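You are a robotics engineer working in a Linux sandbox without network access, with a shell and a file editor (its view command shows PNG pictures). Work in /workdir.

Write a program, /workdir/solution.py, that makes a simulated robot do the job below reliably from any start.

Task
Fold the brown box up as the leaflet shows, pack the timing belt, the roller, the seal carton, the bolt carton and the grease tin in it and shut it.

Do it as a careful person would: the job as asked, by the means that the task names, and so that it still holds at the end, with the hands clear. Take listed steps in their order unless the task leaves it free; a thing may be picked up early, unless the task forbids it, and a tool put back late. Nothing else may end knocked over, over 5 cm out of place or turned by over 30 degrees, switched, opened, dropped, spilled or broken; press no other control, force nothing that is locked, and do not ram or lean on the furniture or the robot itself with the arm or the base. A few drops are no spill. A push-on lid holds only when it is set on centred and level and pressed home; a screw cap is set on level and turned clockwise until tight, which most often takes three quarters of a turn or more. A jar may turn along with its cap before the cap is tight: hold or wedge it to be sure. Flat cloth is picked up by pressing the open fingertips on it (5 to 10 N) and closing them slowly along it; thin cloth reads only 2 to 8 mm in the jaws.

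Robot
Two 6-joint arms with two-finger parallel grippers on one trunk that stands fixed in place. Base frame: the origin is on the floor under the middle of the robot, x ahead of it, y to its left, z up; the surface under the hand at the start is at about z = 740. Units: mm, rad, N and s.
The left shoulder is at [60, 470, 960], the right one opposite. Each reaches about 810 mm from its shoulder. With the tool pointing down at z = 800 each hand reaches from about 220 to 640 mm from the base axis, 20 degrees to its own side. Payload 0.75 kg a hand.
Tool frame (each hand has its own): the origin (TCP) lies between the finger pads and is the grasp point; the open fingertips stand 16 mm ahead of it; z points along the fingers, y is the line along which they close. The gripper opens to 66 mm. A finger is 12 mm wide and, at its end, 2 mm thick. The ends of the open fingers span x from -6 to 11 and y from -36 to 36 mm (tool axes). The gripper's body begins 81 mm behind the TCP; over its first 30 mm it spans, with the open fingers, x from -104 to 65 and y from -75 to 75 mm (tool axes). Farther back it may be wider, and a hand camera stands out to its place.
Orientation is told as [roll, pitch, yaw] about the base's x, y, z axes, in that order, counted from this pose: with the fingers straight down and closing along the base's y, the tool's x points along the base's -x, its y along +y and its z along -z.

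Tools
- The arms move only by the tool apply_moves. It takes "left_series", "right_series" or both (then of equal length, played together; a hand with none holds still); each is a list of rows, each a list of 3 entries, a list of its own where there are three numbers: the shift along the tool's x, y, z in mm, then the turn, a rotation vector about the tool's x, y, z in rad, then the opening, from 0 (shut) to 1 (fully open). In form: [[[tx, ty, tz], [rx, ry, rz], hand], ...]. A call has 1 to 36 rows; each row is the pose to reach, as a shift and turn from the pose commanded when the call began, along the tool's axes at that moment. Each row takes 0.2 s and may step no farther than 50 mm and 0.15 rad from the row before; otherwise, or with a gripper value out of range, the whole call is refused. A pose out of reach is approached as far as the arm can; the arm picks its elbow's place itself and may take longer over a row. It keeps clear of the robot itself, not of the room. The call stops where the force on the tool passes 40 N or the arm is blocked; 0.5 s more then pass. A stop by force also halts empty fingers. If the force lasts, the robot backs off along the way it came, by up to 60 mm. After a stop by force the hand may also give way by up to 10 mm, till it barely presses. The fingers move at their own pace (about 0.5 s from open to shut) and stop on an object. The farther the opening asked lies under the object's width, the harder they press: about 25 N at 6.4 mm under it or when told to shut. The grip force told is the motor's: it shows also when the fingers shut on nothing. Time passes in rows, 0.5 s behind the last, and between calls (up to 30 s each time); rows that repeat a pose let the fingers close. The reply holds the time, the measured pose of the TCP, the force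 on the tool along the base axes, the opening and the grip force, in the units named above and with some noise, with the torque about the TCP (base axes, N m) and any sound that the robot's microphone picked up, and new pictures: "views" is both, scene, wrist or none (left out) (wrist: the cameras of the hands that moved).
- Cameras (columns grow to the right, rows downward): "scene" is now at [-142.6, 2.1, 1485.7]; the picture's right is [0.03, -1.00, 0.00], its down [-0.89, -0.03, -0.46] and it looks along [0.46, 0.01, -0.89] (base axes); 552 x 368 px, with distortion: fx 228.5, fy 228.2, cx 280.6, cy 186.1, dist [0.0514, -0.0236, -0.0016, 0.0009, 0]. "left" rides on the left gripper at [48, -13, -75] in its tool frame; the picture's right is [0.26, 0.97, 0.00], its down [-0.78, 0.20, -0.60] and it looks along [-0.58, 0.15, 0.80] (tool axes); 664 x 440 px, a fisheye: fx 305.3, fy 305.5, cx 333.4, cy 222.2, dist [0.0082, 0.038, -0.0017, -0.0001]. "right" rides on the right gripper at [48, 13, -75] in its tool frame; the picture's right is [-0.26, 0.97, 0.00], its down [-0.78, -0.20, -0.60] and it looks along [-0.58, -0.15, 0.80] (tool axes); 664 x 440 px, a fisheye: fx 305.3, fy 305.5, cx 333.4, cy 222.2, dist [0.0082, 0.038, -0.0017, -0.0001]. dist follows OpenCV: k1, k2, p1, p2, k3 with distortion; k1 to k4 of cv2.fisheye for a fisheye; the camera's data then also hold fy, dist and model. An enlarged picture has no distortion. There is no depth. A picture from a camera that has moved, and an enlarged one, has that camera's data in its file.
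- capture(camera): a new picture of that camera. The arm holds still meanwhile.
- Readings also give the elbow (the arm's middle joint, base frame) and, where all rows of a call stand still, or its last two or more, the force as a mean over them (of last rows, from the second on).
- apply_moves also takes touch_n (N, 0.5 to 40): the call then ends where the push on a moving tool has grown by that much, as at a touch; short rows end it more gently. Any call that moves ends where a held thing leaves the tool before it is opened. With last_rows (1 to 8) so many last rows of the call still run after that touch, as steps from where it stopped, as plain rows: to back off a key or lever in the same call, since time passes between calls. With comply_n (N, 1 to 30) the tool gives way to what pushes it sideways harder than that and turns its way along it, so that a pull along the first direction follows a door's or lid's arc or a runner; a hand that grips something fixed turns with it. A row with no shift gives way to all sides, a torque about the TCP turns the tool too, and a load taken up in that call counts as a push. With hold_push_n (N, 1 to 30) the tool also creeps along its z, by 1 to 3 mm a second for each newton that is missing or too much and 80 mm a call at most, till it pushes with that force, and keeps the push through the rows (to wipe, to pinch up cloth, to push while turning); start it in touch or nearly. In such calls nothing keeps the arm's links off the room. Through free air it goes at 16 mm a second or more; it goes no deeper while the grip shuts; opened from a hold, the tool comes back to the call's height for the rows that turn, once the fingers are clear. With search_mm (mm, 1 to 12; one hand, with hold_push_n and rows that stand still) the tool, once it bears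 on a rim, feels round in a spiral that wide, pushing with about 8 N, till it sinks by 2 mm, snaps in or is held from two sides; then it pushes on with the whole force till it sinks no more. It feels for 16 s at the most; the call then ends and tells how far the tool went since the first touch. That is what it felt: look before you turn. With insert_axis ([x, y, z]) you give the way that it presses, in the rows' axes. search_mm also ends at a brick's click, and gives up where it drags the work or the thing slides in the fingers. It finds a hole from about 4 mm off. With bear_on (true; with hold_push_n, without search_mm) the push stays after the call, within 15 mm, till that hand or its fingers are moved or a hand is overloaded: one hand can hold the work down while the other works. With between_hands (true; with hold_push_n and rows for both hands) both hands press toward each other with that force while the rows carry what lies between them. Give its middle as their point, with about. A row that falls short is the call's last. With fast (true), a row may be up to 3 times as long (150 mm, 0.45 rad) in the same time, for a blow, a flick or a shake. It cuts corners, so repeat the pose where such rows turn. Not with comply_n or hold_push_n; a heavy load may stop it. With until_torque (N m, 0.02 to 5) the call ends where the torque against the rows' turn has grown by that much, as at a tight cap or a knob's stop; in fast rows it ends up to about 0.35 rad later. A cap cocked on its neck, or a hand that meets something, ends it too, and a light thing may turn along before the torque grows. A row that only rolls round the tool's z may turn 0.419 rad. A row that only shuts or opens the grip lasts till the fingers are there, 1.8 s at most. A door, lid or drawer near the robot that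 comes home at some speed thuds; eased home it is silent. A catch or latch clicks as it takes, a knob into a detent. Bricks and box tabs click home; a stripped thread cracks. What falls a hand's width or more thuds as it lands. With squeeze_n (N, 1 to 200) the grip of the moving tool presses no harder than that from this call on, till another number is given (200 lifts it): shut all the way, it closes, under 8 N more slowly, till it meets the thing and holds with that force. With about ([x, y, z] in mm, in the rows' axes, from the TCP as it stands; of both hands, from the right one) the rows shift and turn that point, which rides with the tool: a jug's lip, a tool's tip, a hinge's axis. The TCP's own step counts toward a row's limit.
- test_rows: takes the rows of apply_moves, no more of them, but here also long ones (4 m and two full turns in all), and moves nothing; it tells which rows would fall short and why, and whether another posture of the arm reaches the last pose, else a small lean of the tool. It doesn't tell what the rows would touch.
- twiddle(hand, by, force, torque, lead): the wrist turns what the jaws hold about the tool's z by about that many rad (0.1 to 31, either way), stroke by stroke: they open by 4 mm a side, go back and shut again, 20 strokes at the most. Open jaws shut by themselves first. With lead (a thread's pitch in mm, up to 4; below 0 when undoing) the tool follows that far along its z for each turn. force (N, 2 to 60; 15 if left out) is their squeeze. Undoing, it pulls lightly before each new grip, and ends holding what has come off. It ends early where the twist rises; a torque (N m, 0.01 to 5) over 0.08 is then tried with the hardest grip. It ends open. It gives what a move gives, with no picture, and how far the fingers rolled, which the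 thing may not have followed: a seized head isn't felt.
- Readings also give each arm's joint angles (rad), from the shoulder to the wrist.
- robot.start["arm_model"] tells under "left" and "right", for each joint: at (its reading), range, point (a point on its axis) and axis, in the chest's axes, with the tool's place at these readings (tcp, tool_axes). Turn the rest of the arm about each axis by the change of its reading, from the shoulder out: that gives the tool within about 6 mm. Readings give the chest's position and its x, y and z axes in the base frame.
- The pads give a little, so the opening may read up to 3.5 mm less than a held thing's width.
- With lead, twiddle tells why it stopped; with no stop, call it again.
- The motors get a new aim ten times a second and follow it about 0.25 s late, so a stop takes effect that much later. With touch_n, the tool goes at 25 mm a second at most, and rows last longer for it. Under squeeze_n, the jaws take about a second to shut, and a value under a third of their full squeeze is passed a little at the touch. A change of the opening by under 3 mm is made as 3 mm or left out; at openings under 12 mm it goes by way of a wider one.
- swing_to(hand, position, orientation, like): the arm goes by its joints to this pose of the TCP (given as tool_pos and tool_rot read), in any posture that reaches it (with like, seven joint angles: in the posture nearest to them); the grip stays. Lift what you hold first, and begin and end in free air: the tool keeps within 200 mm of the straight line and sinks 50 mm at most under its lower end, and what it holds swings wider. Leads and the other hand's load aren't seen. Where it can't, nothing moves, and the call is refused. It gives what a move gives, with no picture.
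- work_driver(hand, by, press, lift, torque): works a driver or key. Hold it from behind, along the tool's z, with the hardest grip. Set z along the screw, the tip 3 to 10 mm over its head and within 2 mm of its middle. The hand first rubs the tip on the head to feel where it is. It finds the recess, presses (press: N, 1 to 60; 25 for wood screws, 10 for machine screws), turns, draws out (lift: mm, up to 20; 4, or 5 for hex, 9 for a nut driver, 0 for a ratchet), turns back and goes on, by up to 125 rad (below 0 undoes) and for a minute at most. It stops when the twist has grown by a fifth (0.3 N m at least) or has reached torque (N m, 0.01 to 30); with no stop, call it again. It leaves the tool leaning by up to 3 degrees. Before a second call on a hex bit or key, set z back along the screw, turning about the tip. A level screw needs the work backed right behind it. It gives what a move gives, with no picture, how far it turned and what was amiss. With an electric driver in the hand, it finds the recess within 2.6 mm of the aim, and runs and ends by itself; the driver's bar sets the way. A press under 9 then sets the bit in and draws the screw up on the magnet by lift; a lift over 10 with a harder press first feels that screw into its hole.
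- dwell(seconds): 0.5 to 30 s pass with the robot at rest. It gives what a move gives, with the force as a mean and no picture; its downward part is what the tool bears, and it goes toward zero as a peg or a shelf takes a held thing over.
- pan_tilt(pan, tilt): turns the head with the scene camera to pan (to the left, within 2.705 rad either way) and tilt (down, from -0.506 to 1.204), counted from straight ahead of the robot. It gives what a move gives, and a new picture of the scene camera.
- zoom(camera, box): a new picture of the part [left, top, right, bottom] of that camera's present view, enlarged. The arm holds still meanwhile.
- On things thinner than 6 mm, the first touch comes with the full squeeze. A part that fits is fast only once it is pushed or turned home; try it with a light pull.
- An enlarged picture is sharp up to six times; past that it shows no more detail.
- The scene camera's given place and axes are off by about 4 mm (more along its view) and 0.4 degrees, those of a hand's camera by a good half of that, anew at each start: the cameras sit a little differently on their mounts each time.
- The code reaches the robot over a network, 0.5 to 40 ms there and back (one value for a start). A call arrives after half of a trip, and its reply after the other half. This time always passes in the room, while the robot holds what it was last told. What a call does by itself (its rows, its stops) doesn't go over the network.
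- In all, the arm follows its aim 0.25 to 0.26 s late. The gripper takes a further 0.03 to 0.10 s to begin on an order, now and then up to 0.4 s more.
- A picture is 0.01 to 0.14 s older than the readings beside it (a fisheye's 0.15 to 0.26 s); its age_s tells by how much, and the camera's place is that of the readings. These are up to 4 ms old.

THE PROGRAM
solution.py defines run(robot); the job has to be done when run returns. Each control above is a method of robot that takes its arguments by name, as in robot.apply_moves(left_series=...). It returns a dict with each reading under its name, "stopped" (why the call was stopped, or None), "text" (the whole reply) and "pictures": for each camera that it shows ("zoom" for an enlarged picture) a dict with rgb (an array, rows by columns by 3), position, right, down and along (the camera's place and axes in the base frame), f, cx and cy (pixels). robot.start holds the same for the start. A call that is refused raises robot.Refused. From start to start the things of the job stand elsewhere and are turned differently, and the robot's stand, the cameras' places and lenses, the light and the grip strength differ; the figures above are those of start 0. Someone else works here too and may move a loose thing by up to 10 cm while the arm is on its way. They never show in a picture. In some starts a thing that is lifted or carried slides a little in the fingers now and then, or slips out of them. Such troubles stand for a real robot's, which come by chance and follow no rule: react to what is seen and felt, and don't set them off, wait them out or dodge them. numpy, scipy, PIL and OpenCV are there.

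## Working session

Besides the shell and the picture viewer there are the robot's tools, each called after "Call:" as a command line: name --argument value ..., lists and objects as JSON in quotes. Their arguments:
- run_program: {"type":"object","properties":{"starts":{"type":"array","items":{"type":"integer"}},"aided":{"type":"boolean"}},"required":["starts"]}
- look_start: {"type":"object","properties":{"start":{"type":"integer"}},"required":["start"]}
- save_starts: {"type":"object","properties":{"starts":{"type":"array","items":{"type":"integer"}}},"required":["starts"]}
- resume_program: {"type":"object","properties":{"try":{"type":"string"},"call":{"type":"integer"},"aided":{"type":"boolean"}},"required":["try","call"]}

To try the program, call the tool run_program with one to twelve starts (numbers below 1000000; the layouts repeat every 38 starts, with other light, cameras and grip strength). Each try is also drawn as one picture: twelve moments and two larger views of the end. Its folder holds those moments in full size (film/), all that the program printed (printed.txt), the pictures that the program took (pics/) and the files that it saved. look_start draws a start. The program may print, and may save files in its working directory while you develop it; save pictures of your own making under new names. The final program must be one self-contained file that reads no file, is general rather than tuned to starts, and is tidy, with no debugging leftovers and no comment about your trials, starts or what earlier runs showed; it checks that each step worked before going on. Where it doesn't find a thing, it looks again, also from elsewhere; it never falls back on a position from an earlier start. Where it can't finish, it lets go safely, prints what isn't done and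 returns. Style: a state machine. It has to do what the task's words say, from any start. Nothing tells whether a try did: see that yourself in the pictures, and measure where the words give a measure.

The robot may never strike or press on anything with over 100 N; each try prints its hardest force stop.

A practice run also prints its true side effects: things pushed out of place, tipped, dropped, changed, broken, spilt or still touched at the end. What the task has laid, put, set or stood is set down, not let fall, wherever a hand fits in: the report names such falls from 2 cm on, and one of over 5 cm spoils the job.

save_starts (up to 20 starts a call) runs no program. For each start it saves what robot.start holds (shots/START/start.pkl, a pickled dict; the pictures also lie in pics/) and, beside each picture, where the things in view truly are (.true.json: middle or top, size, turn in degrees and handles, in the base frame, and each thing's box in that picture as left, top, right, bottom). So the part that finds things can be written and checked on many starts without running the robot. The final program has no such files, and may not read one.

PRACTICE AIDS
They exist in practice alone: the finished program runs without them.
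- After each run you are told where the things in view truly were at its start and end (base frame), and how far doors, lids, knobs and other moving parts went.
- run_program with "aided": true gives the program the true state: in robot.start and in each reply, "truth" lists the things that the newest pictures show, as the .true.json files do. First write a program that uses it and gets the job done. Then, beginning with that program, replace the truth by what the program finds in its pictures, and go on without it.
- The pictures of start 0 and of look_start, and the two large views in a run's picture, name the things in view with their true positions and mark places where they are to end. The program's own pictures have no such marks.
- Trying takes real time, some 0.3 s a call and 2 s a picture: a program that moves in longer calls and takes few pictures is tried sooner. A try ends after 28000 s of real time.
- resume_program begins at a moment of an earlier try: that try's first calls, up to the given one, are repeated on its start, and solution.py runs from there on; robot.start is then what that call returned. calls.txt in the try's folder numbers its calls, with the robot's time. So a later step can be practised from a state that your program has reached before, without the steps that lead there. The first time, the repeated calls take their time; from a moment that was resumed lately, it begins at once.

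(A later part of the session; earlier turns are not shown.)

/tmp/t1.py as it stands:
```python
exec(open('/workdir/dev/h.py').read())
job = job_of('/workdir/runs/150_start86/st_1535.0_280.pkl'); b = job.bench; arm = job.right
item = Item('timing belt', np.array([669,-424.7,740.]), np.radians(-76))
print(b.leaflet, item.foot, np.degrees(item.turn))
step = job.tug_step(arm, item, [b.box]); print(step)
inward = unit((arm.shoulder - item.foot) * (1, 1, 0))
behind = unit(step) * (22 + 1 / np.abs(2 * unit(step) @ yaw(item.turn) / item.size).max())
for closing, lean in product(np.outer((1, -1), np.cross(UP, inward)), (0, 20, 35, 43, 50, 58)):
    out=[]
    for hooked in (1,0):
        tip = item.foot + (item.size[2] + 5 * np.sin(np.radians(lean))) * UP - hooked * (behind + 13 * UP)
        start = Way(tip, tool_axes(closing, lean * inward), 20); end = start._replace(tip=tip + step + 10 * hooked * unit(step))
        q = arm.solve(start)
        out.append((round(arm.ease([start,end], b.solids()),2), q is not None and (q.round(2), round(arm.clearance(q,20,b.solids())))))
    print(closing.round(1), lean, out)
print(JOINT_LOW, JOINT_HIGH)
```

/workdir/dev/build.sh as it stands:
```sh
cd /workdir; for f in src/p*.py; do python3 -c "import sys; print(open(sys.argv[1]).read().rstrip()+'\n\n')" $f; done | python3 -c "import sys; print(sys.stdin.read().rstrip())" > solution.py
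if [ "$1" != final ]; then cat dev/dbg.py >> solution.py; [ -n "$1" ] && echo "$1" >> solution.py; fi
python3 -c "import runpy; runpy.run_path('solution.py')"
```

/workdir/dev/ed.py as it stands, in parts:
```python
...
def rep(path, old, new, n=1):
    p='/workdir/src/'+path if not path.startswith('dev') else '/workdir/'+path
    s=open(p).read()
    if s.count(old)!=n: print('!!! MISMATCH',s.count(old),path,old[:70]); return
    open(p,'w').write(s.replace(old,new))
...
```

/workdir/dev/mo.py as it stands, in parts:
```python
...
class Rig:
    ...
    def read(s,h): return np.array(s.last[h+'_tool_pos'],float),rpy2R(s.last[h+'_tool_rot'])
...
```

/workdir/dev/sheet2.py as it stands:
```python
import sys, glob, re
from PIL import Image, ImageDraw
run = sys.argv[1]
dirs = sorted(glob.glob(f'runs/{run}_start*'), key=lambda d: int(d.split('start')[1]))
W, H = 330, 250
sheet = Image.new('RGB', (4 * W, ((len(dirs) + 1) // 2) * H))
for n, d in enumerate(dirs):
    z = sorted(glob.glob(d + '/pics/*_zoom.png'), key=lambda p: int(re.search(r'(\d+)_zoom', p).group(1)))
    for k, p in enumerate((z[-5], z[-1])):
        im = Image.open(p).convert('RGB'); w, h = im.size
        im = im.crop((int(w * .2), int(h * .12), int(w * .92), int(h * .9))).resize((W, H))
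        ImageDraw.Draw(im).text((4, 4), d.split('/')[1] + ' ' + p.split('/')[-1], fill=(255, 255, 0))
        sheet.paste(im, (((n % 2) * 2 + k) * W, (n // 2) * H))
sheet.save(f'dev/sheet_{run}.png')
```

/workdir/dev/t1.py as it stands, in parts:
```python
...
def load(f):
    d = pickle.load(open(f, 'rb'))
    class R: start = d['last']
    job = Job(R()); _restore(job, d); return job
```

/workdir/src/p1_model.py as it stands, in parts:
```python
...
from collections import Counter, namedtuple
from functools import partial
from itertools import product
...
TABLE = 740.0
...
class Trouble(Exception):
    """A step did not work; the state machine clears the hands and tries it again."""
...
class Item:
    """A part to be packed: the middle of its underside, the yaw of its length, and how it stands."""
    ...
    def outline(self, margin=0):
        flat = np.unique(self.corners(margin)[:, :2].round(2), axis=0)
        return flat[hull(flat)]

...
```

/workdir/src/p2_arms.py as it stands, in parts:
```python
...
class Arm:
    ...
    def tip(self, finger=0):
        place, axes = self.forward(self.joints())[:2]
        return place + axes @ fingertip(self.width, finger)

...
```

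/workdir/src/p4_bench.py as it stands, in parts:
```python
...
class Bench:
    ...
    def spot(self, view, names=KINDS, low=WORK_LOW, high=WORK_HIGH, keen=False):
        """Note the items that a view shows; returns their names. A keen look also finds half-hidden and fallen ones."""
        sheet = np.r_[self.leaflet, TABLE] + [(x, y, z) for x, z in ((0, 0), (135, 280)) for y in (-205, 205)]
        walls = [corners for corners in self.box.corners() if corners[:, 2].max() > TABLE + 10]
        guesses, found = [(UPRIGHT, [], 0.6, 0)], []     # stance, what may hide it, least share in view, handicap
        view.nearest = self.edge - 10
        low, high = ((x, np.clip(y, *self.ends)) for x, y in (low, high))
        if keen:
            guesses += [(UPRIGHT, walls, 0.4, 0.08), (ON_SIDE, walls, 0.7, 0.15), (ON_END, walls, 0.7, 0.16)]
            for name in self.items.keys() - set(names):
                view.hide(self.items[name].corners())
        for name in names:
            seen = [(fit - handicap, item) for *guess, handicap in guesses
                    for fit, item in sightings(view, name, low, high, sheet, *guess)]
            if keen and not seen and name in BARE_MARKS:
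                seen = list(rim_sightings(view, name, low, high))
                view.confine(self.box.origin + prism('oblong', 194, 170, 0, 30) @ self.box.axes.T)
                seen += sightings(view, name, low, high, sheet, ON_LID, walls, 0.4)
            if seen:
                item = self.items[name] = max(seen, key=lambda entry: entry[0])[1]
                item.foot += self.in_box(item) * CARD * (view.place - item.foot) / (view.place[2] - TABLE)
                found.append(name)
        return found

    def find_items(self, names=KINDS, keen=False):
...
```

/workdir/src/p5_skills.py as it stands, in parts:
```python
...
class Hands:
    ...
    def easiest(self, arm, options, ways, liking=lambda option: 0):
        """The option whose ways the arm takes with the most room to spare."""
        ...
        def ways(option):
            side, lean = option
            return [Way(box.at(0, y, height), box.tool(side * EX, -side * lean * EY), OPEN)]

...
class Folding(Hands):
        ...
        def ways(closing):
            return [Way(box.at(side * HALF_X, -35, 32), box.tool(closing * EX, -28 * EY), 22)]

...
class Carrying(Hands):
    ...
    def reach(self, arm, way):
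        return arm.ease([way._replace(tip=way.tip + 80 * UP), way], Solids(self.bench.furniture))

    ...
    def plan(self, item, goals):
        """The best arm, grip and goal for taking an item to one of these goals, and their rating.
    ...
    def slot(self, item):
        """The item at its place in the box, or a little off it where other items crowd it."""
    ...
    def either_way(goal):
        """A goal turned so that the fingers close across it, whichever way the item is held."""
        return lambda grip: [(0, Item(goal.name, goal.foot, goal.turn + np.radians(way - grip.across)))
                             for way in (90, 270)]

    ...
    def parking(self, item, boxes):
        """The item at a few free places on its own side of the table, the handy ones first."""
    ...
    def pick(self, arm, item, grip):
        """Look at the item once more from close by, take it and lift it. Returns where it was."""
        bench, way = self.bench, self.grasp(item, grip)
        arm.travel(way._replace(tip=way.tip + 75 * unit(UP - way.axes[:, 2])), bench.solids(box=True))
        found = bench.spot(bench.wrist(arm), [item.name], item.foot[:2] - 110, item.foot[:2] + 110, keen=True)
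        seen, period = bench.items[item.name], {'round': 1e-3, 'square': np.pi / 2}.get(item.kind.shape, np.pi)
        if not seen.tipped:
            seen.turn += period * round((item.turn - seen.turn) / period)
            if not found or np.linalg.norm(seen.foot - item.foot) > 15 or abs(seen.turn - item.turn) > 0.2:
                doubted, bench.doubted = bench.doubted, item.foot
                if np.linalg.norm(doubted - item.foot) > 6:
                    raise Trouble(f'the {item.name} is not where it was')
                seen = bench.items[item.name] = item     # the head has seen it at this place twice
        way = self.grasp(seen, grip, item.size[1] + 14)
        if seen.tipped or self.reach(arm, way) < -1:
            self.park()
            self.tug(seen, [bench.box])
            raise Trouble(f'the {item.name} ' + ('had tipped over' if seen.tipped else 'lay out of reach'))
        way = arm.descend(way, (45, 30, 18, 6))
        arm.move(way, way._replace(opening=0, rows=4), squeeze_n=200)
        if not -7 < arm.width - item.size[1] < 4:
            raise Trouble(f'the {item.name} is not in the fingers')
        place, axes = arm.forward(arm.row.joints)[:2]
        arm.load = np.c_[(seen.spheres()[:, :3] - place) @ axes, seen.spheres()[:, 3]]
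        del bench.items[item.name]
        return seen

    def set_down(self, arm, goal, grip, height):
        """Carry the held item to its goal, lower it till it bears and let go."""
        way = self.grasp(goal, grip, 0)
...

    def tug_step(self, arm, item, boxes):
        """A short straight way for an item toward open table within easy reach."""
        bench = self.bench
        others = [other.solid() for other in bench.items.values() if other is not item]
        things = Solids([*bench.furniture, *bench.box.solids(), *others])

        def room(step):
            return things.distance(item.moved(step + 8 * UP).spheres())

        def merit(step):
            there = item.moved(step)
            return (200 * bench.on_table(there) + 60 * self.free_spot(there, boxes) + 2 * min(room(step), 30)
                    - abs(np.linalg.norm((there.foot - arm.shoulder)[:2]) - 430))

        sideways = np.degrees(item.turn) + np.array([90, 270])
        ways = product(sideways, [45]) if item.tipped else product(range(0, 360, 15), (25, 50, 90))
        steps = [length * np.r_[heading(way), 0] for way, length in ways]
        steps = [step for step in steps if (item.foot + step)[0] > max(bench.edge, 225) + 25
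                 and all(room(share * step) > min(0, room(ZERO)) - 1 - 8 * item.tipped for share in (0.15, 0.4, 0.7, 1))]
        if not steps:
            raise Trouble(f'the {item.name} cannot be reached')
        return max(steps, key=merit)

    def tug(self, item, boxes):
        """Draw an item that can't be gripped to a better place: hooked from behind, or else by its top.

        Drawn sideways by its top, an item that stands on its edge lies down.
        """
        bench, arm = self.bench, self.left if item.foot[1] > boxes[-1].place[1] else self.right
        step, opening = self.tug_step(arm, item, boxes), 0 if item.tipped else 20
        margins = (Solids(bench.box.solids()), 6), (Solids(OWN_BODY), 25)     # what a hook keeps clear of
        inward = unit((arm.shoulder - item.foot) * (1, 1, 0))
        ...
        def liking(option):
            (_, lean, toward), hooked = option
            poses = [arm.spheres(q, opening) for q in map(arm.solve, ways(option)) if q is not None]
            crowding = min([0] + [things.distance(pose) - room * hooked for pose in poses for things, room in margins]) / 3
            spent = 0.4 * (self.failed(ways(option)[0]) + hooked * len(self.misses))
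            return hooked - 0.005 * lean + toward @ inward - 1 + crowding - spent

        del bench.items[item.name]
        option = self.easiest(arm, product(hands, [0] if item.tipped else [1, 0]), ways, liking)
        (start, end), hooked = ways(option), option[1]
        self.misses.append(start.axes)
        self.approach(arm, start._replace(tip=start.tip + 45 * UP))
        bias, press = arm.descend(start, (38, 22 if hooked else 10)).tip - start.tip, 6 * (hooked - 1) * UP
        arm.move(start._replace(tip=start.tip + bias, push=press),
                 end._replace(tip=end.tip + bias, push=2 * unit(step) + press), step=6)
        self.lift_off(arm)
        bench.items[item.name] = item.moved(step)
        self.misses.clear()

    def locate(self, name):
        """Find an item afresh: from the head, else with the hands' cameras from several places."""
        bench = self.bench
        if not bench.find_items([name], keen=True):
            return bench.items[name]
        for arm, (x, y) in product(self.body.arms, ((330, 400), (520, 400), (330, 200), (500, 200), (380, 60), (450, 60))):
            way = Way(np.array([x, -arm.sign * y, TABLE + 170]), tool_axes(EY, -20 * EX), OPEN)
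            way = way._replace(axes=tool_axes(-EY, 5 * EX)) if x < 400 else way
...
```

```bash
cd /workdir && cat dev/ed.py && cat dev/dbg.py && sed -n 158,288p src/p2_arms.py && tail -n 30 runs/170_start150/printed.txt | cut -c1-220
```

```text
import sys
def rep(path, old, new, n=1):
    p='/workdir/src/'+path if not path.startswith('dev') else '/workdir/'+path
    s=open(p).read()
    if s.count(old)!=n: print('!!! MISMATCH',s.count(old),path,old[:70]); return
    open(p,'w').write(s.replace(old,new))
A,B,C,D,E,F='p1_model.py','p2_arms.py','p3_vision.py','p4_bench.py','p5_skills.py','p6_job.py'


# ======== debug add-on
import pickle as _pk, glob as _gl, time as _tm, sys as _sys
np.set_printoptions(precision=1, suppress=True, linewidth=200)
_SEEN = {}; _N = [0]; _LOOKS = []; _JOB = []
STOP_AT = None
def _tn(n):
    n = n.replace('near', 'left').replace('far', 'right').replace('wing', 'lid wing')
    return 'brown box ' + ('lid flap' if n == 'flap' else n)
def _short(n): return ''.join(w[0] for w in n.split()) if n not in ('flap','far wing') else {'flap':'flap','far wing':'fwg'}[n]
class _R:
    def __init__(s, r): s.r = r; s.start = r.start; s.Refused = r.Refused; s.now = {}; s.clock = r.start['clock']; s.note(r.start)
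    def note(s, rep):
        s.now = {t['name']: t for t in rep.get('truth', [])}; _SEEN.update(s.now); s.clock = rep.get('clock', s.clock)
    def __getattr__(s, k):
        def call(**kw):
            rep = getattr(s.r, k)(**kw); _N[0] += 1; s.note(rep)
            if k == 'apply_moves' and globals().get('FILM') and _N[0] >= FILM: s.note(s.r.zoom(camera='scene', box=[130, 90, 400, 290])); _N[0] += 1
            if k == 'apply_moves':
                for l in rep['text'].split('\n'):
                    if l.startswith(('stopped', 'heard')) or 'out of reach' in l: print(f'   NOTE[{_N[0]}]', l.replace('; the commanded pose is now the measured one','').replace(' (the readings are from after the stop)','')[:200], _where())
            return rep
        return call
def _where():
    f = _sys._getframe(); out = []
    while f:
        if f.f_code.co_name not in ('_where','call','play','_play','move','run','attempt','_attempt','<module>','_run_code','_run_module_as_main','_w'): out.append(f'{f.f_code.co_name}:{f.f_lineno}')
        f = f.f_back
    return ' '.join(out[:3])
def _true_box(now):
    if 'brown box' not in now: return None
    c = now['brown box']; A = [(0, 0)]; P = [c['centre'][:2]]
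    for n, p in (('left side', (-101.5, 0)), ('right side', (101.5, 0)), ('front wall', (0, -91.6)), ('back wall', (0, 91.6))):
        if 'brown box ' + n in now: A.append(p); P.append(now['brown box ' + n]['pivot'][:2])
    A = np.array(A, float); P = np.array(P, float); a = A - A.mean(0); p = P - P.mean(0); y0 = np.radians(c['yaw'])
    y = np.arctan2((a[:, 0] * p[:, 1] - a[:, 1] * p[:, 0]).sum() + 3000 * np.sin(y0), (a * p).sum() + 3000 * np.cos(y0))
    return np.r_[P.mean(0) - yaw(y)[:2, :2] @ A.mean(0), y]
def _angs(names=None):
    now = _JOB[0].body.robot.now
    return ' '.join(f"{_short(n)}={now[_tn(n)]['now']:.0f}" for n in (names or PANELS) if _tn(n) in now and 'now' in now[_tn(n)] and (names or abs(now[_tn(n)]['now']) > 1.5))
_fit = fit_box; _LAST = {}
def fit_box(views, box, loose=(), bent=()):
    out = _fit(views, box, loose, bent); _LAST.update(views=views, box=box, loose=tuple(loose), bent=tuple(bent), q=out[1]); return out
_look = Bench.look; _vinit = View.__init__
def _vi(s, picture, *a):
    _vinit(s, picture, *a); s.rgb = picture['rgb']; s.gain = None
View.__init__ = _vi
def look(s, *loose, arm=None):
    before = s.box
    try: return _look(s, *loose, arm=arm)
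    finally:
        r = s.body.robot; tb = _true_box(_SEEN); b = s.box; k = len(_LOOKS); _LOOKS.append(0)
        tr = {n: _SEEN[_tn(n)]['now'] for n in PANELS if 'now' in _SEEN.get(_tn(n), {})}
        show = [n for n in PANELS if n in loose or abs(b.angles[n] - tr.get(n, b.angles[n])) > 6]
        print(f'  look{k}[{_N[0]}] {arm.name[0] if arm else "s"} q={_LAST["q"]:.2f} at', b.place * (1, 1, 57.3), 'err', None if tb is None else (b.place - tb) * (1, 1, 57.3),
              *[f'{_short(n)}={b.angles[n]:.0f}/{tr.get(n, np.nan):.0f}' for n in show])
        V = [dict(name=v.name, rgb=cv2.imencode('.png', v.rgb)[1], place=v.place, axes=v.axes, focal=v.focal, centre=v.centre, lens=v.lens, free=cv2.imencode('.png', np.uint8(v.free))[1]) for v in _LAST['views']]
        _pk.dump(dict(views=V, place=before.place, angles=before.angles, loose=loose, bent=_LAST['bent'], true=(tb, tr), got=(b.place, b.angles)), open(f'look{k:03d}.pkl', 'wb'))
Bench.look = look
_spot = Bench.spot
def spot(s, view, names=KINDS, *a, **k):
    found = _spot(s, view, names, *a, **k)
    if len(names) == 1:
        n = list(names)[0]; t = _SEEN.get(n)
        print(f'  spot {view.name[0]}{"K" * bool(k.get("keen"))} {n}', *([f'STANCE{s.items[n].stance}/{t and t.get("tilt")}'] if found and (s.items[n].stance or t and t.get('tilt')) else []), *((s.items[n].foot, None if t is None else np.r_[s.items[n].foot[:2] - t['centre'][:2], (np.degrees(s.items[n].turn) - t['yaw'] + 45) % 90 - 45]) if found else ('MISSING', t and (t['centre'], t.get('tilt')))))
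    return found
Bench.spot = spot
def _wrap(cls, name, show):
    f = getattr(cls, name)
    def _w(s, *a, **k):
        out = f(s, *a, **k); print(f'  {name}[{_N[0]}]', show(s, out, *a, **k)); return out
    setattr(cls, name, _w)
_wrap(Carrying, 'plan', lambda s, o, item, goals: (item.name, round(o[0], 2), o[1] and o[1].name, o[2] and tuple(o[2]), o[3] and o[3].foot))
for _n in ('spread', 'swing_lid', 'tuck_flap', 'lift_lid', 'roll_front', 'shove_front', 'lock_front', 'seat_front'): _wrap(Folding, _n, lambda s, o, arm=None, *a, **k: f'w={(arm or s.right).width:.1f} ' + _angs())
_wrap(Hands, 'drag', lambda s, o, goal: goal.place)
_wrap(Carrying, 'tug', lambda s, o, item, b: item.foot)
_wrap(Bench, 'map_table', lambda s, o: (s.leaflet, s.edge, np.array(s.ends), [(b.centre + b.half * (1, 1, 1))[1].round() for b in s.furniture[-3:-2]], [(b.centre - b.half)[1].round() for b in s.furniture[-2:-1]], {k[:4]: v.foot[:2].round().tolist() for k, v in s.items.items()}, {k: np.r_[e[:3], np.degrees(e[6:])] for k, e in s.errors.items() if e.any()}))
_play0 = Body.play
def _play(s, plans, **o):
    want = {a: rows[-1] for a, rows in plans.items()}
    try: return _play0(s, plans, **o)
    finally:
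        out = [f'{_N[0]} {_where()}']
        for a in s.arms:
            row = want.get(a, a.row); P, A = a.forward(row.joints)[:2]; w = P + A @ fingertip(0)
            if a in want or row.push.any(): out.append(f"| {a.name[0]}{'*' if a in want else ' '} at {(w - (0, 0, TABLE)).round()} err {(a.tip() - w).round(1)} push {row.push.round()} F {np.array(s.last[a.name + '_ft_force']).round()} w {a.width:.1f}/{row.opening:.0f} g {s.last[a.name + '_grasp_force']:.0f}")
        with open('moves.txt', 'a') as f: f.write(' '.join(out) + ' # ' + _angs() + '\n')
Body.play = _play
def _state(job):
    b = job.bench; plain = lambda v: {k: x for k, x in v.__dict__.items() if k not in ('view', 'body', 'kind')}
    return dict(arms=[dict(offsets=a.offsets, sent=a.sent, row=tuple(a.row)) for a in job.body.arms], todo=list(job.todo), errors=b.errors, bent=set(b.bent), leaflet=b.leaflet, edge=b.edge, ends=b.ends, ground=b.ground,
                box=b.box and (b.box.place, b.box.angles), furniture=[tuple(x) for x in b.furniture], items=[(i.name, i.foot, i.turn, i.stance) for i in b.items.values()],
                overview=b.overview and {k: v for k, v in plain(b.overview).items() if k not in ('colours', 'rgb')}, plan=b.floor_plan and plain(b.floor_plan), last={k: v for k, v in job.body.last.items() if k != 'pictures'}, n=_N[0], seen=dict(_SEEN))
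def _restore(job, d):
    b = job.bench
    for a, x in zip(job.body.arms, d['arms']): a.offsets, a.sent, a.row = x['offsets'], x['sent'], Row(*x['row'])
    job.todo = [s for s in job.states if list(job.states).index(s) >= list(job.states).index(globals().get('FROM') or d['todo'][0])]
    b.errors, b.bent, b.leaflet = d['errors'], d['bent'], d['leaflet']; b.box = Box(*d['box'][0], d['box'][1]); b.furniture = [Solid(*x) for x in d['furniture']]; b.ends, b.ground = d['ends'], d['ground']
    b.items = {i[0]: Item(*i) for i in d['items']}; b.overview = View.__new__(View); b.overview.nearest = 0; b.overview.__dict__.update(d['overview']); b.floor_plan = Patch.__new__(Patch); b.floor_plan.__dict__.update(d['plan'])
    job.body.last = d['last']; _N[0] = d['n']; _SEEN.update(d['seen']); b.edge = d.get('edge') or (262 if d['leaflet'][0] > 650 else 195)
_attempt0 = Job.attempt
def _attempt(s, state):
    s.right.wait(0.2); L = s.body.last
    print(f'== {state} @call {_N[0]} t={L["clock"]:.0f}')
    _pk.dump(_state(s), open(f"st_{L['clock']:.1f}_{L['right_tool_pos'][0]:.0f}.pkl", 'wb'))
    if state == STOP_AT or sum(s.failures.values()) >= MAX_FAIL: return 'end'
    return _attempt0(s, state)
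Job.attempt = _attempt
MAX_FAIL = 4
def run(robot):
    r = _R(robot); job = Job(r); _JOB.append(job)
    if r.clock > 1:
        fs = sorted(_gl.glob(f'/workdir/runs/{globals().get("RUN", "")}*/st_*.pkl'), key=lambda f: (-abs(float(f.split('st_')[1].split('_')[0]) - r.clock), f)); _restore(job, _pk.load(open(fs[-1], 'rb'))); print('restored', fs[-1], r.clock)
    if globals().get('RESYNC'):
        for a in job.body.arms:
            P = np.array([280., -a.sign * 500, 1036]); job.body.last = r.swing_to(hand=a.name, position=P.tolist(), orientation=[0, 0, 0]); a.sent = P, FINGERS_DOWN
            a.row = a.row._replace(joints=a.joints(), push=ZERO)
    try: (globals().get('EXP') or Job.run)(job)
    finally: print('final', _angs()); print(' ' * 2500)
_anchor0 = Arm.anchor
def _anchor(s):
    e = lambda a: (a.tip() - a.forward(a.row.joints)[0] - a.axes @ fingertip(0)).round(1)
    before = e(s), e(s.other), s.other.force.round(), s.body.last['clock']
    _anchor0(s)
    print(f'  anchor[{_N[0]}] {s.name} err {before[0]} -> {e(s)} other {before[1]} -> {e(s.other)} F {before[2]} -> {s.other.force.round()} w {s.width} dt {s.body.last["clock"] - before[3]:.1f}', _where())
Arm.anchor = _anchor
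            tip, axes, opening, push = way[:4]
        return rows

    def clearance(self, q, opening, solids):
        spheres = self.spheres(q, opening)
        return min(solids.distance(spheres), sphere_gap(spheres, self.other.spheres()))

    def ease(self, ways, solids, finger=0, room=20):
        """How far a run of poses keeps from the joints' limits and from obstacles: 1 is ample, 0 is not at all."""
        limits, free, before = 1.0, 1.0, None
        for way in ways:
            q = self.solve(way, finger)
            if q is None or (before is not None and np.abs(q - before).max() > 2):
                return -9.0
            limits = min(limits, min(*(q - JOINT_LOW), *(JOINT_HIGH - q), q[2] - JOINT_LOW[2] - 0.15) / 0.3)
            free, before = min(free, self.clearance(q, way.opening, solids) / room), q
        return 0.9 * min(limits, free) + 0.1 * max(limits, free)

    def between(self, a, b, fine=1):
        stride = np.linalg.norm(self.forward(a)[0] - self.forward(b)[0])
        return np.linspace(a, b, 1 + int(np.ceil(fine * max(1, np.abs(b - a).sum() / 0.2, stride / 35))))[1:]

    def route(self, goal, opening, solids, margin):
        """Joint angles to pass on a free way to `goal`, found by growing a tree from each end."""
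        start, random = self.row.joints, np.random.default_rng(0)
        ends = [(q, self.clearance(q, opening, solids)) for q in (start, goal)]

        def free(a, b, spare=0):
            return all(self.clearance(q, opening, solids)
                       > min(margin + spare, *(room - 2 + 20 * np.abs(q - end)[:3].sum() for end, room in ends))
                       for q in random.permutation(self.between(a, b, 2)))

        if free(start, goal):
            return [goal]
        trees = [[start]], [[goal]]
        for n in range(500):
            spread = min(1.0, 0.15 + n / 120)
            q = start + np.clip(random.uniform(-0.3, 1.3), 0, 1) * (goal - start)
            q = q + spread * random.normal((-0.1, -0.3, 0, 0, 0, 0), (0.25, 0.2, 0.25, 0.3, 0.3, 0.4))
            q = np.clip(q, JOINT_LOW + 0.12, JOINT_HIGH - 0.05)
            if self.clearance(q, opening, solids) < margin / 2:
                continue
            joined = []
            for tree in trees:
                nearest = min(tree, key=lambda path: np.abs(path[-1] - q) @ JOINT_SWEEP)
                branch = next((path for path in (tree[0], nearest) if free(path[-1], q)), None)
                if branch:
                    tree.append(branch + [q])
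                    joined.append(tree[-1])
            if len(joined) == 2:
                path = joined[0] + joined[1][-2::-1]
                return (self.lowered(path, partial(free, spare=6), random) if len(self.load) else path)[1:]
        raise Trouble(f'no free way for the {self.name} hand')

    def lowered(self, path, free, random):
        """The path pulled short and low, as far as it stays free, so that a load that slips does not fall far."""
        lowest = min(self.forward(q)[0][2] for q in (path[0], path[-1]))

        def risk(a, q, b):
            joints = np.vstack([np.linspace(a, q, 4), np.linspace(q, b, 4)[1:]])
            falls = np.array([max(lowest, self.forward(q)[0][2]) - TABLE for q in joints]) ** 2
            return np.linalg.norm(np.diff(joints, axis=0) * JOINT_SWEEP, axis=1) @ (falls[1:] + falls[:-1])

        for _ in range(2):
            path = [*(q for a, b in zip(path, path[1:]) for q in (a, (a + b) / 2)), path[-1]]
            for n in random.integers(1, len(path) - 1, 1200):
                a, q, b = path[n - 1:n + 2]
                trial = q + random.uniform(0, 0.3) * (a + b - 2 * q) + random.normal(0, 0.11 / JOINT_SWEEP)
                trial = np.clip(trial, JOINT_LOW + 0.12, JOINT_HIGH - 0.05)
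                if risk(a, trial, b) < risk(a, q, b) and free(a, trial) and free(trial, b):
                    path[n] = trial
        return path

    # ---- moving

    def move(self, *ways, finger=0, step=25, turn=0.1, **options):
        if not self.body.play({self: self.line(ways, finger, step, turn)}, **options):
            self.body.play({self: self.line(ways[-1:], finger, step, turn)}, **options)

    def shift(self, by, opening=None, push=ZERO, rows=None, **options):
        """Move from where the hand truly is, keeping its orientation."""
        opening = self.row.opening if opening is None else opening
        self.move(Way(self.tip() + by, self.axes, opening, push, rows), **options)

    def anchor(self):
        """Rows count from the commanded pose, which is known only roughly at first and after a stop: set it outright."""
        place, axes = self.sent
        self.adrift = False
        self.body.last = self.body.robot.swing_to(
            hand=self.name, position=place.tolist(), like=list(self.body.last[f'{self.name}_joint angles']),
            orientation=Rotation.from_matrix(axes @ FINGERS_DOWN).as_euler('xyz').tolist())
        if self.body.last['stopped']:
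            self.body.halted([self])

    def travel(self, way, solids, finger=0, margin=15):
        """Go to a pose through free air."""
        goal = self.solve(way, finger)
        if goal is None:
            raise Trouble(f'a pose is out of the {self.name} hand\'s reach')
        if self.adrift:
            self.anchor()
        q, rows = self.row.joints, []
        for corner in self.route(goal, self.width if len(self.load) else way.opening, solids, margin):
            lag = np.clip(self.row.lag + 4 * (corner - q), LAG_DOWN, LAG_UP)
            rows += [Row(p, lag, ZERO, way.opening, self.aim(p, lag)) for p in [*self.between(q, corner), corner]]
            q = corner
        self.body.play({self: rows})

    def wait(self, seconds, **options):
        self.body.play({self: [self.row._replace(order=None)] * max(1, round(seconds / 0.2))}, **options)

    def descend(self, way, levels, finger=0):
        """Go down toward a pose by stages, taking up the arm's error on the way; returns the pose to ask for."""
        bias = np.zeros(3)
        for stage, level in enumerate(levels):
            self.move(way._replace(tip=way.tip + level * UP + bias), finger=finger, step=10)
            error = way.tip + level * UP - self.tip(finger)
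            if stage and error[2] < -9:
                raise Trouble(f'the {self.name} hand came down on something')
            bias += 0.8 * error
        return way._replace(tip=way.tip + bias)

    def bear(self, way, force, finger=0):
        """Come down on something and push until the motors report this force; returns the push that this takes."""
        push = way.push - 0.6 * force * UP
        self.move(way._replace(push=push), way._replace(push=push, rows=3), finger=finger, step=5)
        push = push - np.clip(force - self.force[2], 0, 0.6 * force) * UP
        self.move(way._replace(push=push), finger=finger)
        return push


  plan[899] ('bolt carton', 0, None, None, None)
  plan[899] ('bolt carton', 0, None, None, None)
Failed to pack the bolt carton: the left hand cannot get to its work.
== pack the bolt carton @call 900 t=1652
  look6[901] s q=0.99 at [382.3 -17.6   0.8] err [ 0.3  1.4 -0.2] nw=96/89
  spot sK bolt carton MISSING ([593.0, 6.0, 772.0], 130)
  spot sK bolt carton MISSING ([593.0, 6.0, 772.0], 130)
  spot sK bolt carton STANCE0/130 [613.5   8.  740. ] [20.5  2.   7.4]
  plan[904] ('bolt carton', 0, None, None, None)
  plan[904] ('bolt carton', 0, None, None, None)
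Failed to pack the bolt carton: the left hand cannot get to its work.
== pack the bolt carton @call 905 t=1654
  look7[906] s q=0.99 at [382.3 -17.5   0.8] err [ 0.3  1.5 -0.2] nw=96/89
  spot sK bolt carton MISSING ([593.0, 6.0, 772.0], 130)
  spot sK bolt carton MISSING ([593.0, 6.0, 772.0], 130)
  spot sK bolt carton STANCE0/130 [613.5   7.9 740. ] [20.5  1.9  7.4]
  plan[909] ('bolt carton', 0, None, None, None)
  plan[909] ('bolt carton', 0, None, None, None)
Failed to pack the bolt carton: the left hand cannot get to its work.
== pack the bolt carton @call 910 t=1656
  look8[911] s q=0.99 at [382.3 -17.5   0.8] err [ 0.3  1.5 -0.2] nw=96/89
  spot sK bolt carton MISSING ([593.0, 6.0, 772.0], 130)
  spot sK bolt carton MISSING ([593.0, 6.0, 772.0], 130)
  spot sK bolt carton STANCE0/130 [614.6   8.  740. ] [21.6  2.   9.7]
  plan[914] ('bolt carton', 0, None, None, None)
  plan[914] ('bolt carton', 0, None, None, None)
Failed to pack the bolt carton: the left hand cannot get to its work.
Not done: pack the bolt carton, pack the grease tin, shut the box.
final l=7 flap=55 fwg=90 nw=89
                                                                                                                                                                                                                            
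```

```bash
cd /workdir && cat dev/t1.py && ls dev/craft* && ls runs/170_start150/st_* | head -3 && cat > /tmp/l.py <<'E'
exec(open('/workdir/dev/t1.py').read())
import glob
job=load(sorted(glob.glob('/workdir/runs/170_start150/st_*.pkl'))[-1])
b=job.bench; print(b.leaflet, b.box.place, {k:(v.foot.round(),round(np.degrees(v.turn))) for k,v in b.items.items()})
for x in (614,600,590,580,570,560,540):
    for turn in (0,10,45,90):
        it=Item('bolt carton',(x,8,TABLE),np.radians(turn)); b.items[it.name]=it
        r=job.plan(it, job.either_way(job.slot(it)))
        r2=job.plan(it, job.parking(it,[b.box]))
        print(x,turn,round(r[0],2), r[1] and r[1].name, r[2], '|', round(r2[0],2), r2[1] and r2[1].name, r2[2])
E
sh dev/build.sh "MAX_FAIL=12" && python3 /tmp/l.py
```

```text
import pickle, glob, sys, runpy, numpy as np
src = ''.join(open(f).read() for f in sorted(glob.glob('/workdir/src/p*.py')))
exec(src)
exec(open('/workdir/dev/dbg.py').read().split('def _state')[1].join(['def _state', '']).split('_attempt0')[0])
_N=[0]; _SEEN={}
np.set_printoptions(precision=2, suppress=True, linewidth=200)
def load(f):
    d = pickle.load(open(f, 'rb'))
    class R: start = d['last']
    job = Job(R()); _restore(job, d); return job
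st_1636.7_280.pkl
st_1736.3_280.pkl
runs/170_start150/st_1639.0_279.pkl
runs/170_start150/st_1641.6_278.pkl
runs/170_start150/st_1644.0_278.pkl
[ 614. -152.] [382.3  -17.55   0.01] {'timing belt': (array([329., -12., 743.]), 91), 'roller': (array([447., -47., 743.]), 0), 'seal carton': (array([385.,  20., 743.]), 0), 'grease tin': (array([558., 348., 740.]), 0)}
614 0 0 None None | 0 None None
614 10 0 None None | 0 None None
614 45 0 None None | 0 None None
614 90 0 None None | 0 None None
600 0 0 None None | 0 None None
600 10 0 None None | 0 None None
600 45 0 None None | 0 None None
600 90 0 None None | 0 None None
590 0 0 None None | 0 None None
590 10 0 None None | 0 None None
590 45 0 None None | 0 None None
590 90 0 None None | 0 None None
580 0 0 None None | 0 None None
580 10 0 None None | 0 None None
580 45 0.07 right Grip(across=90, lean=-40) | 0 None None
580 90 0 None None | 0 None None
570 0 0 None None | 0 None None
570 10 0 None None | 0 None None
570 45 0 None None | 0 None None
570 90 0 None None | 0 None None
560 0 0 None None | 0 None None
560 10 0 None None | 0 None None
560 45 0 None None | 0 None None
560 90 0 None None | 0 None None
540 0 0 None None | 0 None None
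540 10 0 None None | 0 None None
540 45 0 None None | 0 None None
540 90 0 None None | 0 None None
```

```bash
cd /workdir && cat > /tmp/l2.py <<'E'
exec(open('/workdir/dev/t1.py').read())
import glob, time
job=load(sorted(glob.glob('/workdir/runs/170_start150/st_*.pkl'))[-1])
b=job.bench
class Stop(Exception): pass
def stop(arm, way, *a, **k): raise Stop(arm.name[0], way)
job.approach=stop
for x in (595,580,560,530):
  out=[]
  for y in (-250,-150,-80,8,80,150,250):
    s=''
    for turn in (0,45,90,135):
        it=Item('bolt carton',(x,y,TABLE),np.radians(turn))
        over=it.outline()[:,0].max()-b.leaflet[0]
        if over>0 and abs(y-b.leaflet[1])<230: it.foot[0]-=over
        b.items[it.name]=it; job.misses=[]
        t=time.time()
        if job.plan(it, job.either_way(job.slot(it)))[0]>0.1: s+='P'; continue
        if job.plan(it, job.parking(it,[b.box]))[0]>0.1: s+='A'; continue
        try: job.tug(it,[b.box])
        except Stop as e: s+= e.args[0] if e.args[1].tip[2]<TABLE+45+20 else e.args[0].upper()
        except Trouble as e: s+='-' if 'work' in str(e) else 'x'
    out.append(s)
  print(x,*out, round(time.time()-t,1), flush=True)
E
python3 /tmp/l2.py
```

```text
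595 PPRP PPRR PPRr ---P Pl-P PlPP PPPP 0.1
580 PPPP PPPR PPrr ---P --lP PlPP PPPP 0.1
560 PPPP PPPP PPPr L--- P-PP lPPP PPPP 0.1
530 PPPP PPPP PPrr LLLL P--- -P-- PPPP 0.1
```

```bash
cd /workdir && sed -n 1,20p src/p1_model.py && cat > /tmp/e.py <<'E'
exec(open('/workdir/dev/ed.py').read())
rep(E,'''    def tug_step(self, arm, item, boxes):
        """A short straight way for an item toward open table within easy reach."""''','''    def tug_steps(self, arm, item, boxes):
        """Short straight ways for an item toward open table within easy reach, the best first."""''')
rep(E,'''        if not steps:
            raise Trouble(f'the {item.name} cannot be reached')
        return max(steps, key=merit)

    def tug(self, item, boxes):
        """Draw an item that can't be gripped to a better place: hooked from behind, or else by its top.

        Drawn sideways by its top, an item that stands on its edge lies down.
        """
        bench, arm = self.bench, self.left if item.foot[1] > boxes[-1].place[1] else self.right
        step, opening = self.tug_step(arm, item, boxes), 0 if item.tipped else 20
''','''        return sorted(steps, key=merit, reverse=True)

    def tug_ways(self, arm, item, step):
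        """Where the hand begins and ends a tug, and whether it hooks the item from behind or draws it by its top."""
        bench, opening = self.bench, 0 if item.tipped else 20
''')
rep(E,'''        del bench.items[item.name]
        option = self.easiest(arm, product(hands, [0] if item.tipped else [1, 0]), ways, liking)
        (start, end), hooked = ways(option), option[1]
        self.misses.append(start.axes)
''','''        option = self.easiest(arm, product(hands, [0] if item.tipped else [1, 0]), ways, liking)
        return *ways(option), option[1]

    def tug(self, item, boxes):
        """Draw an item that can't be gripped to a better place. One that leans or stands on its edge then lies down."""
        bench, nearer = self.bench, self.left if item.foot[1] > boxes[-1].place[1] else self.right
        del bench.items[item.name]
        offers = [(rank, arm, step) for arm in (nearer, nearer.other)
                  for rank, step in enumerate(self.tug_steps(arm, item, boxes))]
        for _, arm, step in sorted(offers, key=lambda offer: offer[0]):
            with suppress(Trouble):
                start, end, hooked = self.tug_ways(arm, item, step)
                break
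        else:
            bench.items[item.name] = item
            raise Trouble(f'the {item.name} cannot be reached')
        self.misses.append(start.axes)
''')
rep(A,'from functools import','from contextlib import suppress\nfrom functools import')
rep(D,'''                found.append(name)
        return found
''','''                if abs(item.foot[1] - self.leaflet[1]) < 205:     # what seems to be in the leaflet leans on it
                    item.foot[0] -= max(0, item.outline()[:, 0].max() - self.leaflet[0])
                found.append(name)
        return found
''')
E
python3 /tmp/e.py; sed -i 's/out.append(s)/out.append(s+f"({time.time()-t:.0f})")/' /tmp/l2.py; python3 /tmp/l2.py
```

```text
"""Fold a die-cut box with two arms, pack five parts into it and shut it.

Lengths are in mm and forces in N; hinge angles and leans are in degrees, joint angles and yaws in rad.
The box frame has its origin on the table under the middle of the box floor, with Y toward the lid.
"Far" and "near" are the box's +X and -X sides.
"""
from collections import Counter, namedtuple
from functools import partial
from itertools import product

import cv2
import numpy as np
from scipy.ndimage import gaussian_filter1d
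from scipy.spatial.transform import Rotation

TABLE = 740.0
ZERO = np.zeros(3)
EX, EY, UP = np.eye(3)


595 PPRP(0) PPRR(1) PPRr(1) RRRP(0) PllP(0) PlPP(0) PPPP(0) 0.1
580 PPPP(0) PPPR(1) PPrr(1) RRRP(0) LLlP(0) PlPP(0) PPPP(0) 0.1
560 PPPP(0) PPPP(0) PPPr(1) LRRR(1) PLPP(0) lPPP(0) PPPP(0) 0.1
530 PPPP(0) PPPP(0) PPrr(1) LLLL(1) PRlR(1) lPLL(2) PPPP(0) 0.1
```

```bash
cd /workdir && sh dev/build.sh "MAX_FAIL=12;RUN='../dev/craft';RESYNC=True"
```

```text
(no output)
```

Call:
resume_program --try "168_start150" --call 867 --aided true

```text
start 150: the program ran to its end; ended at 1863 s after 123 calls; force stops 0; side effects: none; picture: runs/172_start150/film.png
truly, at the start (base frame, mm): brown box middle [392.0, -202.0, 741.0], turned -7.0 degrees; timing belt middle [538.0, -569.0, 753.0], turned -77.0 degrees; brown box inside top [392.0, -200.0, 743.0], turned -7.0 degrees; roller middle [420.0, -463.0, 753.0], turned 9.0 degrees; seal carton middle [385.0, 229.0, 751.0], turned -95.0 degrees; bolt carton middle [386.0, 317.0, 752.0], turned 109.0 degrees; grease tin middle [540.0, 199.0, 752.0], turned 140.0 degrees; brown box left lid wing middle [306.0, 40.0, 741.0], turned to 0.0 degrees (shut 90.0, open 0.0); brown box lid middle [421.0, 22.0, 741.0], turned to 0.0 degrees (shut 90.0, open 0.0); brown box lid flap middle [434.0, 128.0, 741.0], turned to 0.0 degrees (shut 90.0, open 0.0); brown box left back ear middle [282.0, -72.0, 741.0], turned to 0.0 degrees (shut 90.0, open 0.0); brown box back wall middle [406.0, -87.0, 741.0], turned to -0.0 degrees (shut 90.0, open 0.0); brown box left side middle [267.0, -186.0, 741.0], turned to 0.0 degrees (shut 90.0, open 0.0); brown box front wall middle [377.0, -317.0, 741.0], turned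 to -0.0 degrees (shut 90.0, open 0.0); brown box wall top middle [373.0, -344.0, 741.0], turned to -0.0 degrees (shut 90.0, open 0.0); brown box left front ear middle [252.0, -302.0, 741.0], turned to -0.0 degrees (shut 90.0, open 0.0)
truly, at the end (base frame, mm): brown box middle [379.0, -25.0, 741.0], turned 0.0 degrees; brown box inside top [379.0, -23.0, 743.0], turned 0.0 degrees; grease tin middle [441.0, 12.0, 755.0], turned -129.0 degrees; scrap tray middle [475.0, 610.0, 753.0], turned -90.0 degrees; vice jaw middle [233.0, -880.0, 950.0], slid to -0.0 (shut 0.0, open 80.0); vice screw bar middle [158.0, -880.0, 926.0], turned to -0.0 degrees (shut 0.0, open 200.0)
truly, parts that move: brown box left lid wing turns from 90 (shut) to 0 (open) degrees: 0 at the start, 0 to 89.3 on the way, 89.2 at the end; brown box lid turns from 90 (shut) to 0 (open) degrees: 0 at the start, 0 to 92.8 on the way, 92.8 at the end; brown box lid flap turns from 90 (shut) to 0 (open) degrees: 0 at the start, 0 to 112.7 on the way, 86.8 at the end; brown box left back ear turns from 90 (shut) to 0 (open) degrees: 0 at the start, 0 to 90 on the way, 89.4 at the end; brown box back wall turns from 90 (shut) to 0 (open) degrees: -0 at the start, -0 to 90.5 on the way, 87.4 at the end; brown box left side turns from 90 (shut) to 0 (open) degrees: 0 at the start, 0 to 89.8 on the way, 89.7 at the end; brown box front wall turns from 90 (shut) to 0 (open) degrees: -0 at the start, -0 to 89.5 on the way, 89.4 at the end; brown box wall top turns from 90 (shut) to 0 (open) degrees: -0 at the start, -0 to 94.1 on the way, 93.9 at the end
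```

```bash
cd /workdir && cut -c1-200 runs/172_start150/printed.txt | head -70; python3 dev/sheet2.py 172
```

```text
restored /workdir/runs/../dev/craft/st_1636.7_280.pkl 1636.7
== pack the bolt carton @call 870 t=1639
  look0[871] s q=0.99 at [382.6 -17.6   0.7] err [ 0.6  1.4 -0.3] nw=96/89
  spot sK bolt carton MISSING ([593.0, 6.0, 772.0], 130)
  spot sK bolt carton MISSING ([593.0, 6.0, 772.0], 130)
  spot sK bolt carton STANCE0/130 [579.3   7.9 740. ] [-13.7   1.9  10.2]
  plan[874] ('bolt carton', 0, None, None, None)
  plan[874] ('bolt carton', 0, None, None, None)
  anchor[875] right err [-0.1  0.1 -0.2] -> [-0.3 -0.3 -0.4] other [-0.2  0.1 -0.3] -> [-0.6  0.  -0.8] F [1. 0. 1.] -> [0. 1. 1.] w 65.7 dt 2.3 _anchor:2409 travel:563 approach:1258
Failed to pack the bolt carton: the right hand came down on something.
== pack the bolt carton @call 881 t=1657
  look1[882] s q=0.99 at [382.4 -17.6   0.7] err [0.5 1.4 0.1] nw=96/89
  spot sK bolt carton MISSING ([578.0, 4.0, 752.0], 180)
  spot sK bolt carton MISSING ([578.0, 4.0, 752.0], 180)
  spot sK bolt carton STANCE0/180 [579.3   5.8 740. ] [1.3 1.8 1.5]
  plan[885] ('bolt carton', 0, None, None, None)
  plan[885] ('bolt carton', 0, None, None, None)
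  tug[890] [579.3   5.8 740. ]
  look2[892] s q=0.99 at [382.3 -17.6   0.7] err [0.5 1.4 0.1] nw=96/89
  spot sK bolt carton STANCE0/180 [558.2 -76.9 740. ] [ 2.2  1.1 -0.1]
  plan[893] ('bolt carton', np.float64(0.56), 'right', (90, 30), array([385.8, -48.6, 743. ]))
  spot rK bolt carton STANCE0/180 [556.6 -75.4 740. ] [0.6 2.6 0.4]
  look3[912] s q=0.99 at [382.3 -17.6   0.7] err [0.5 1.2 0.1] nw=96/89
  spot sK bolt carton STANCE0/180 [386.8 -49.2 743. ] [0.8 0.8 0. ]
== pack the grease tin @call 914 t=1720
  look4[915] s q=0.99 at [382.3 -17.5   0.8] err [0.5 1.3 0.1] nw=96/89
  spot sK grease tin [557.5 349.1 740. ] [-0.5  1.1 39. ]
  plan[916] ('grease tin', np.float64(0.82), 'left', (180, 30), array([443.8,  21.3, 743. ]))
  anchor[917] left err [-2.  -0.3 -2.8] -> [-2.  -0.3 -2.8] other [0.1 1.  3. ] -> [-0.1  1.   2.9] F [3. 0. 1.] -> [ 2. -1.  0.] w 65.7 dt 1.4 _anchor:2409 travel:563 pick:1839
  spot lK grease tin [558.9 349.3 740. ] [ 0.9  1.3 39. ]
  look5[936] s q=0.99 at [382.4 -17.5   0.7] err [0.6 1.3 0.1] nw=96/89
  spot sK grease tin [444.3  18.8 743. ] [ 0.3  0.8 39. ]
== shut the box @call 938 t=1767
  look6[939] s q=0.99 at [382.3 -17.5   0.8] err [0.5 1.3 0.2] bw=37/37 l=6/7 nw=96/89
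  spread[945] w=14.7 fw=89 wt=94 iw=85 bw=36 fs=90 fbe=89 ns=90 nbe=89
  look7[946] s q=0.99 at [384.2 -19.2   0.7] err [0.6 1.  0.2] nw=96/89
  spread[952] w=14.7 fw=89 wt=94 iw=85 bw=36 fs=90 fbe=89 ns=90 nbe=89 nw=89
  look8[953] s q=0.99 at [379.2 -20.3   0.3] err [ 0.8  1.3 -0. ] nw=96/89
  swing_lid[965] w=0.0 bw=90 l=68 flap=54 fs=90 fbe=90 fwg=90 ns=90 nbe=90 nw=89
  look9[966] s q=0.98 at [379.1 -20.2   0.3] err [ 0.7  1.2 -0. ] l=69/68 nw=96/89
  tuck_flap[986] w=48.0 fw=89 wt=94 iw=85 bw=87 l=93 flap=87 fbe=89 fwg=90 nbe=89
  look10[990] s q=0.97 at [379.2 -23.5   0.6] err [0.6 1.5 0.1] l=90/93 flap=66/87 nw=96/89
The box is folded, packed and shut.
final 
                                                                                                                                                                                                        
```

View /workdir/runs/172_start150/film.png

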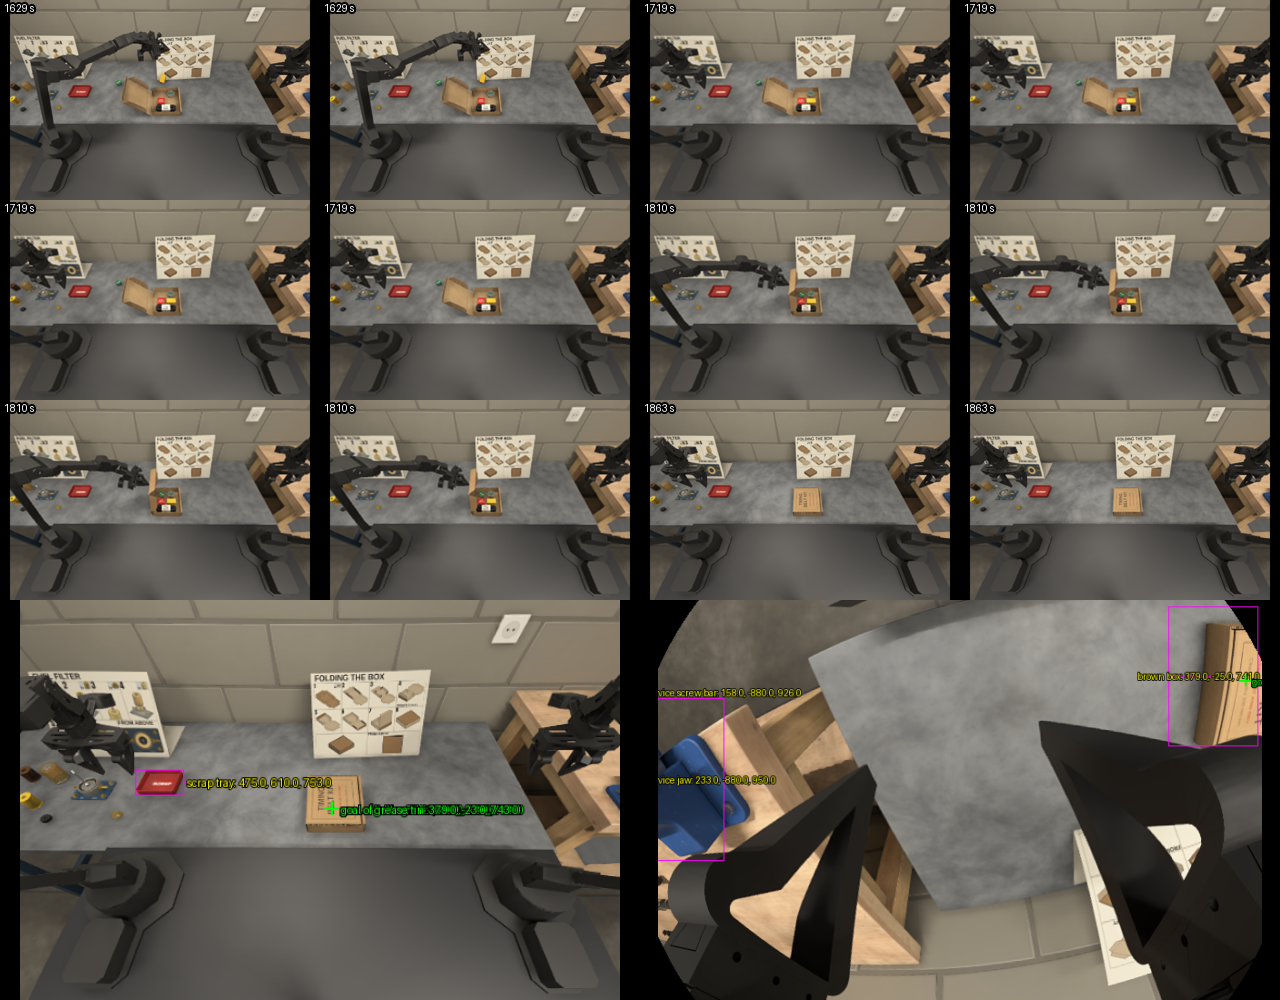

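```bash
cd /workdir && sh dev/build.sh final && awk 'length>124' solution.py && wc -l solution.py && cp solution.py dev/final_173.py && cp -r src src_bak_173 && (python3 -m pyflakes solution.py 2>/dev/null || echo "no pyflakes")
```

```text
2283 solution.py
no pyflakes
```

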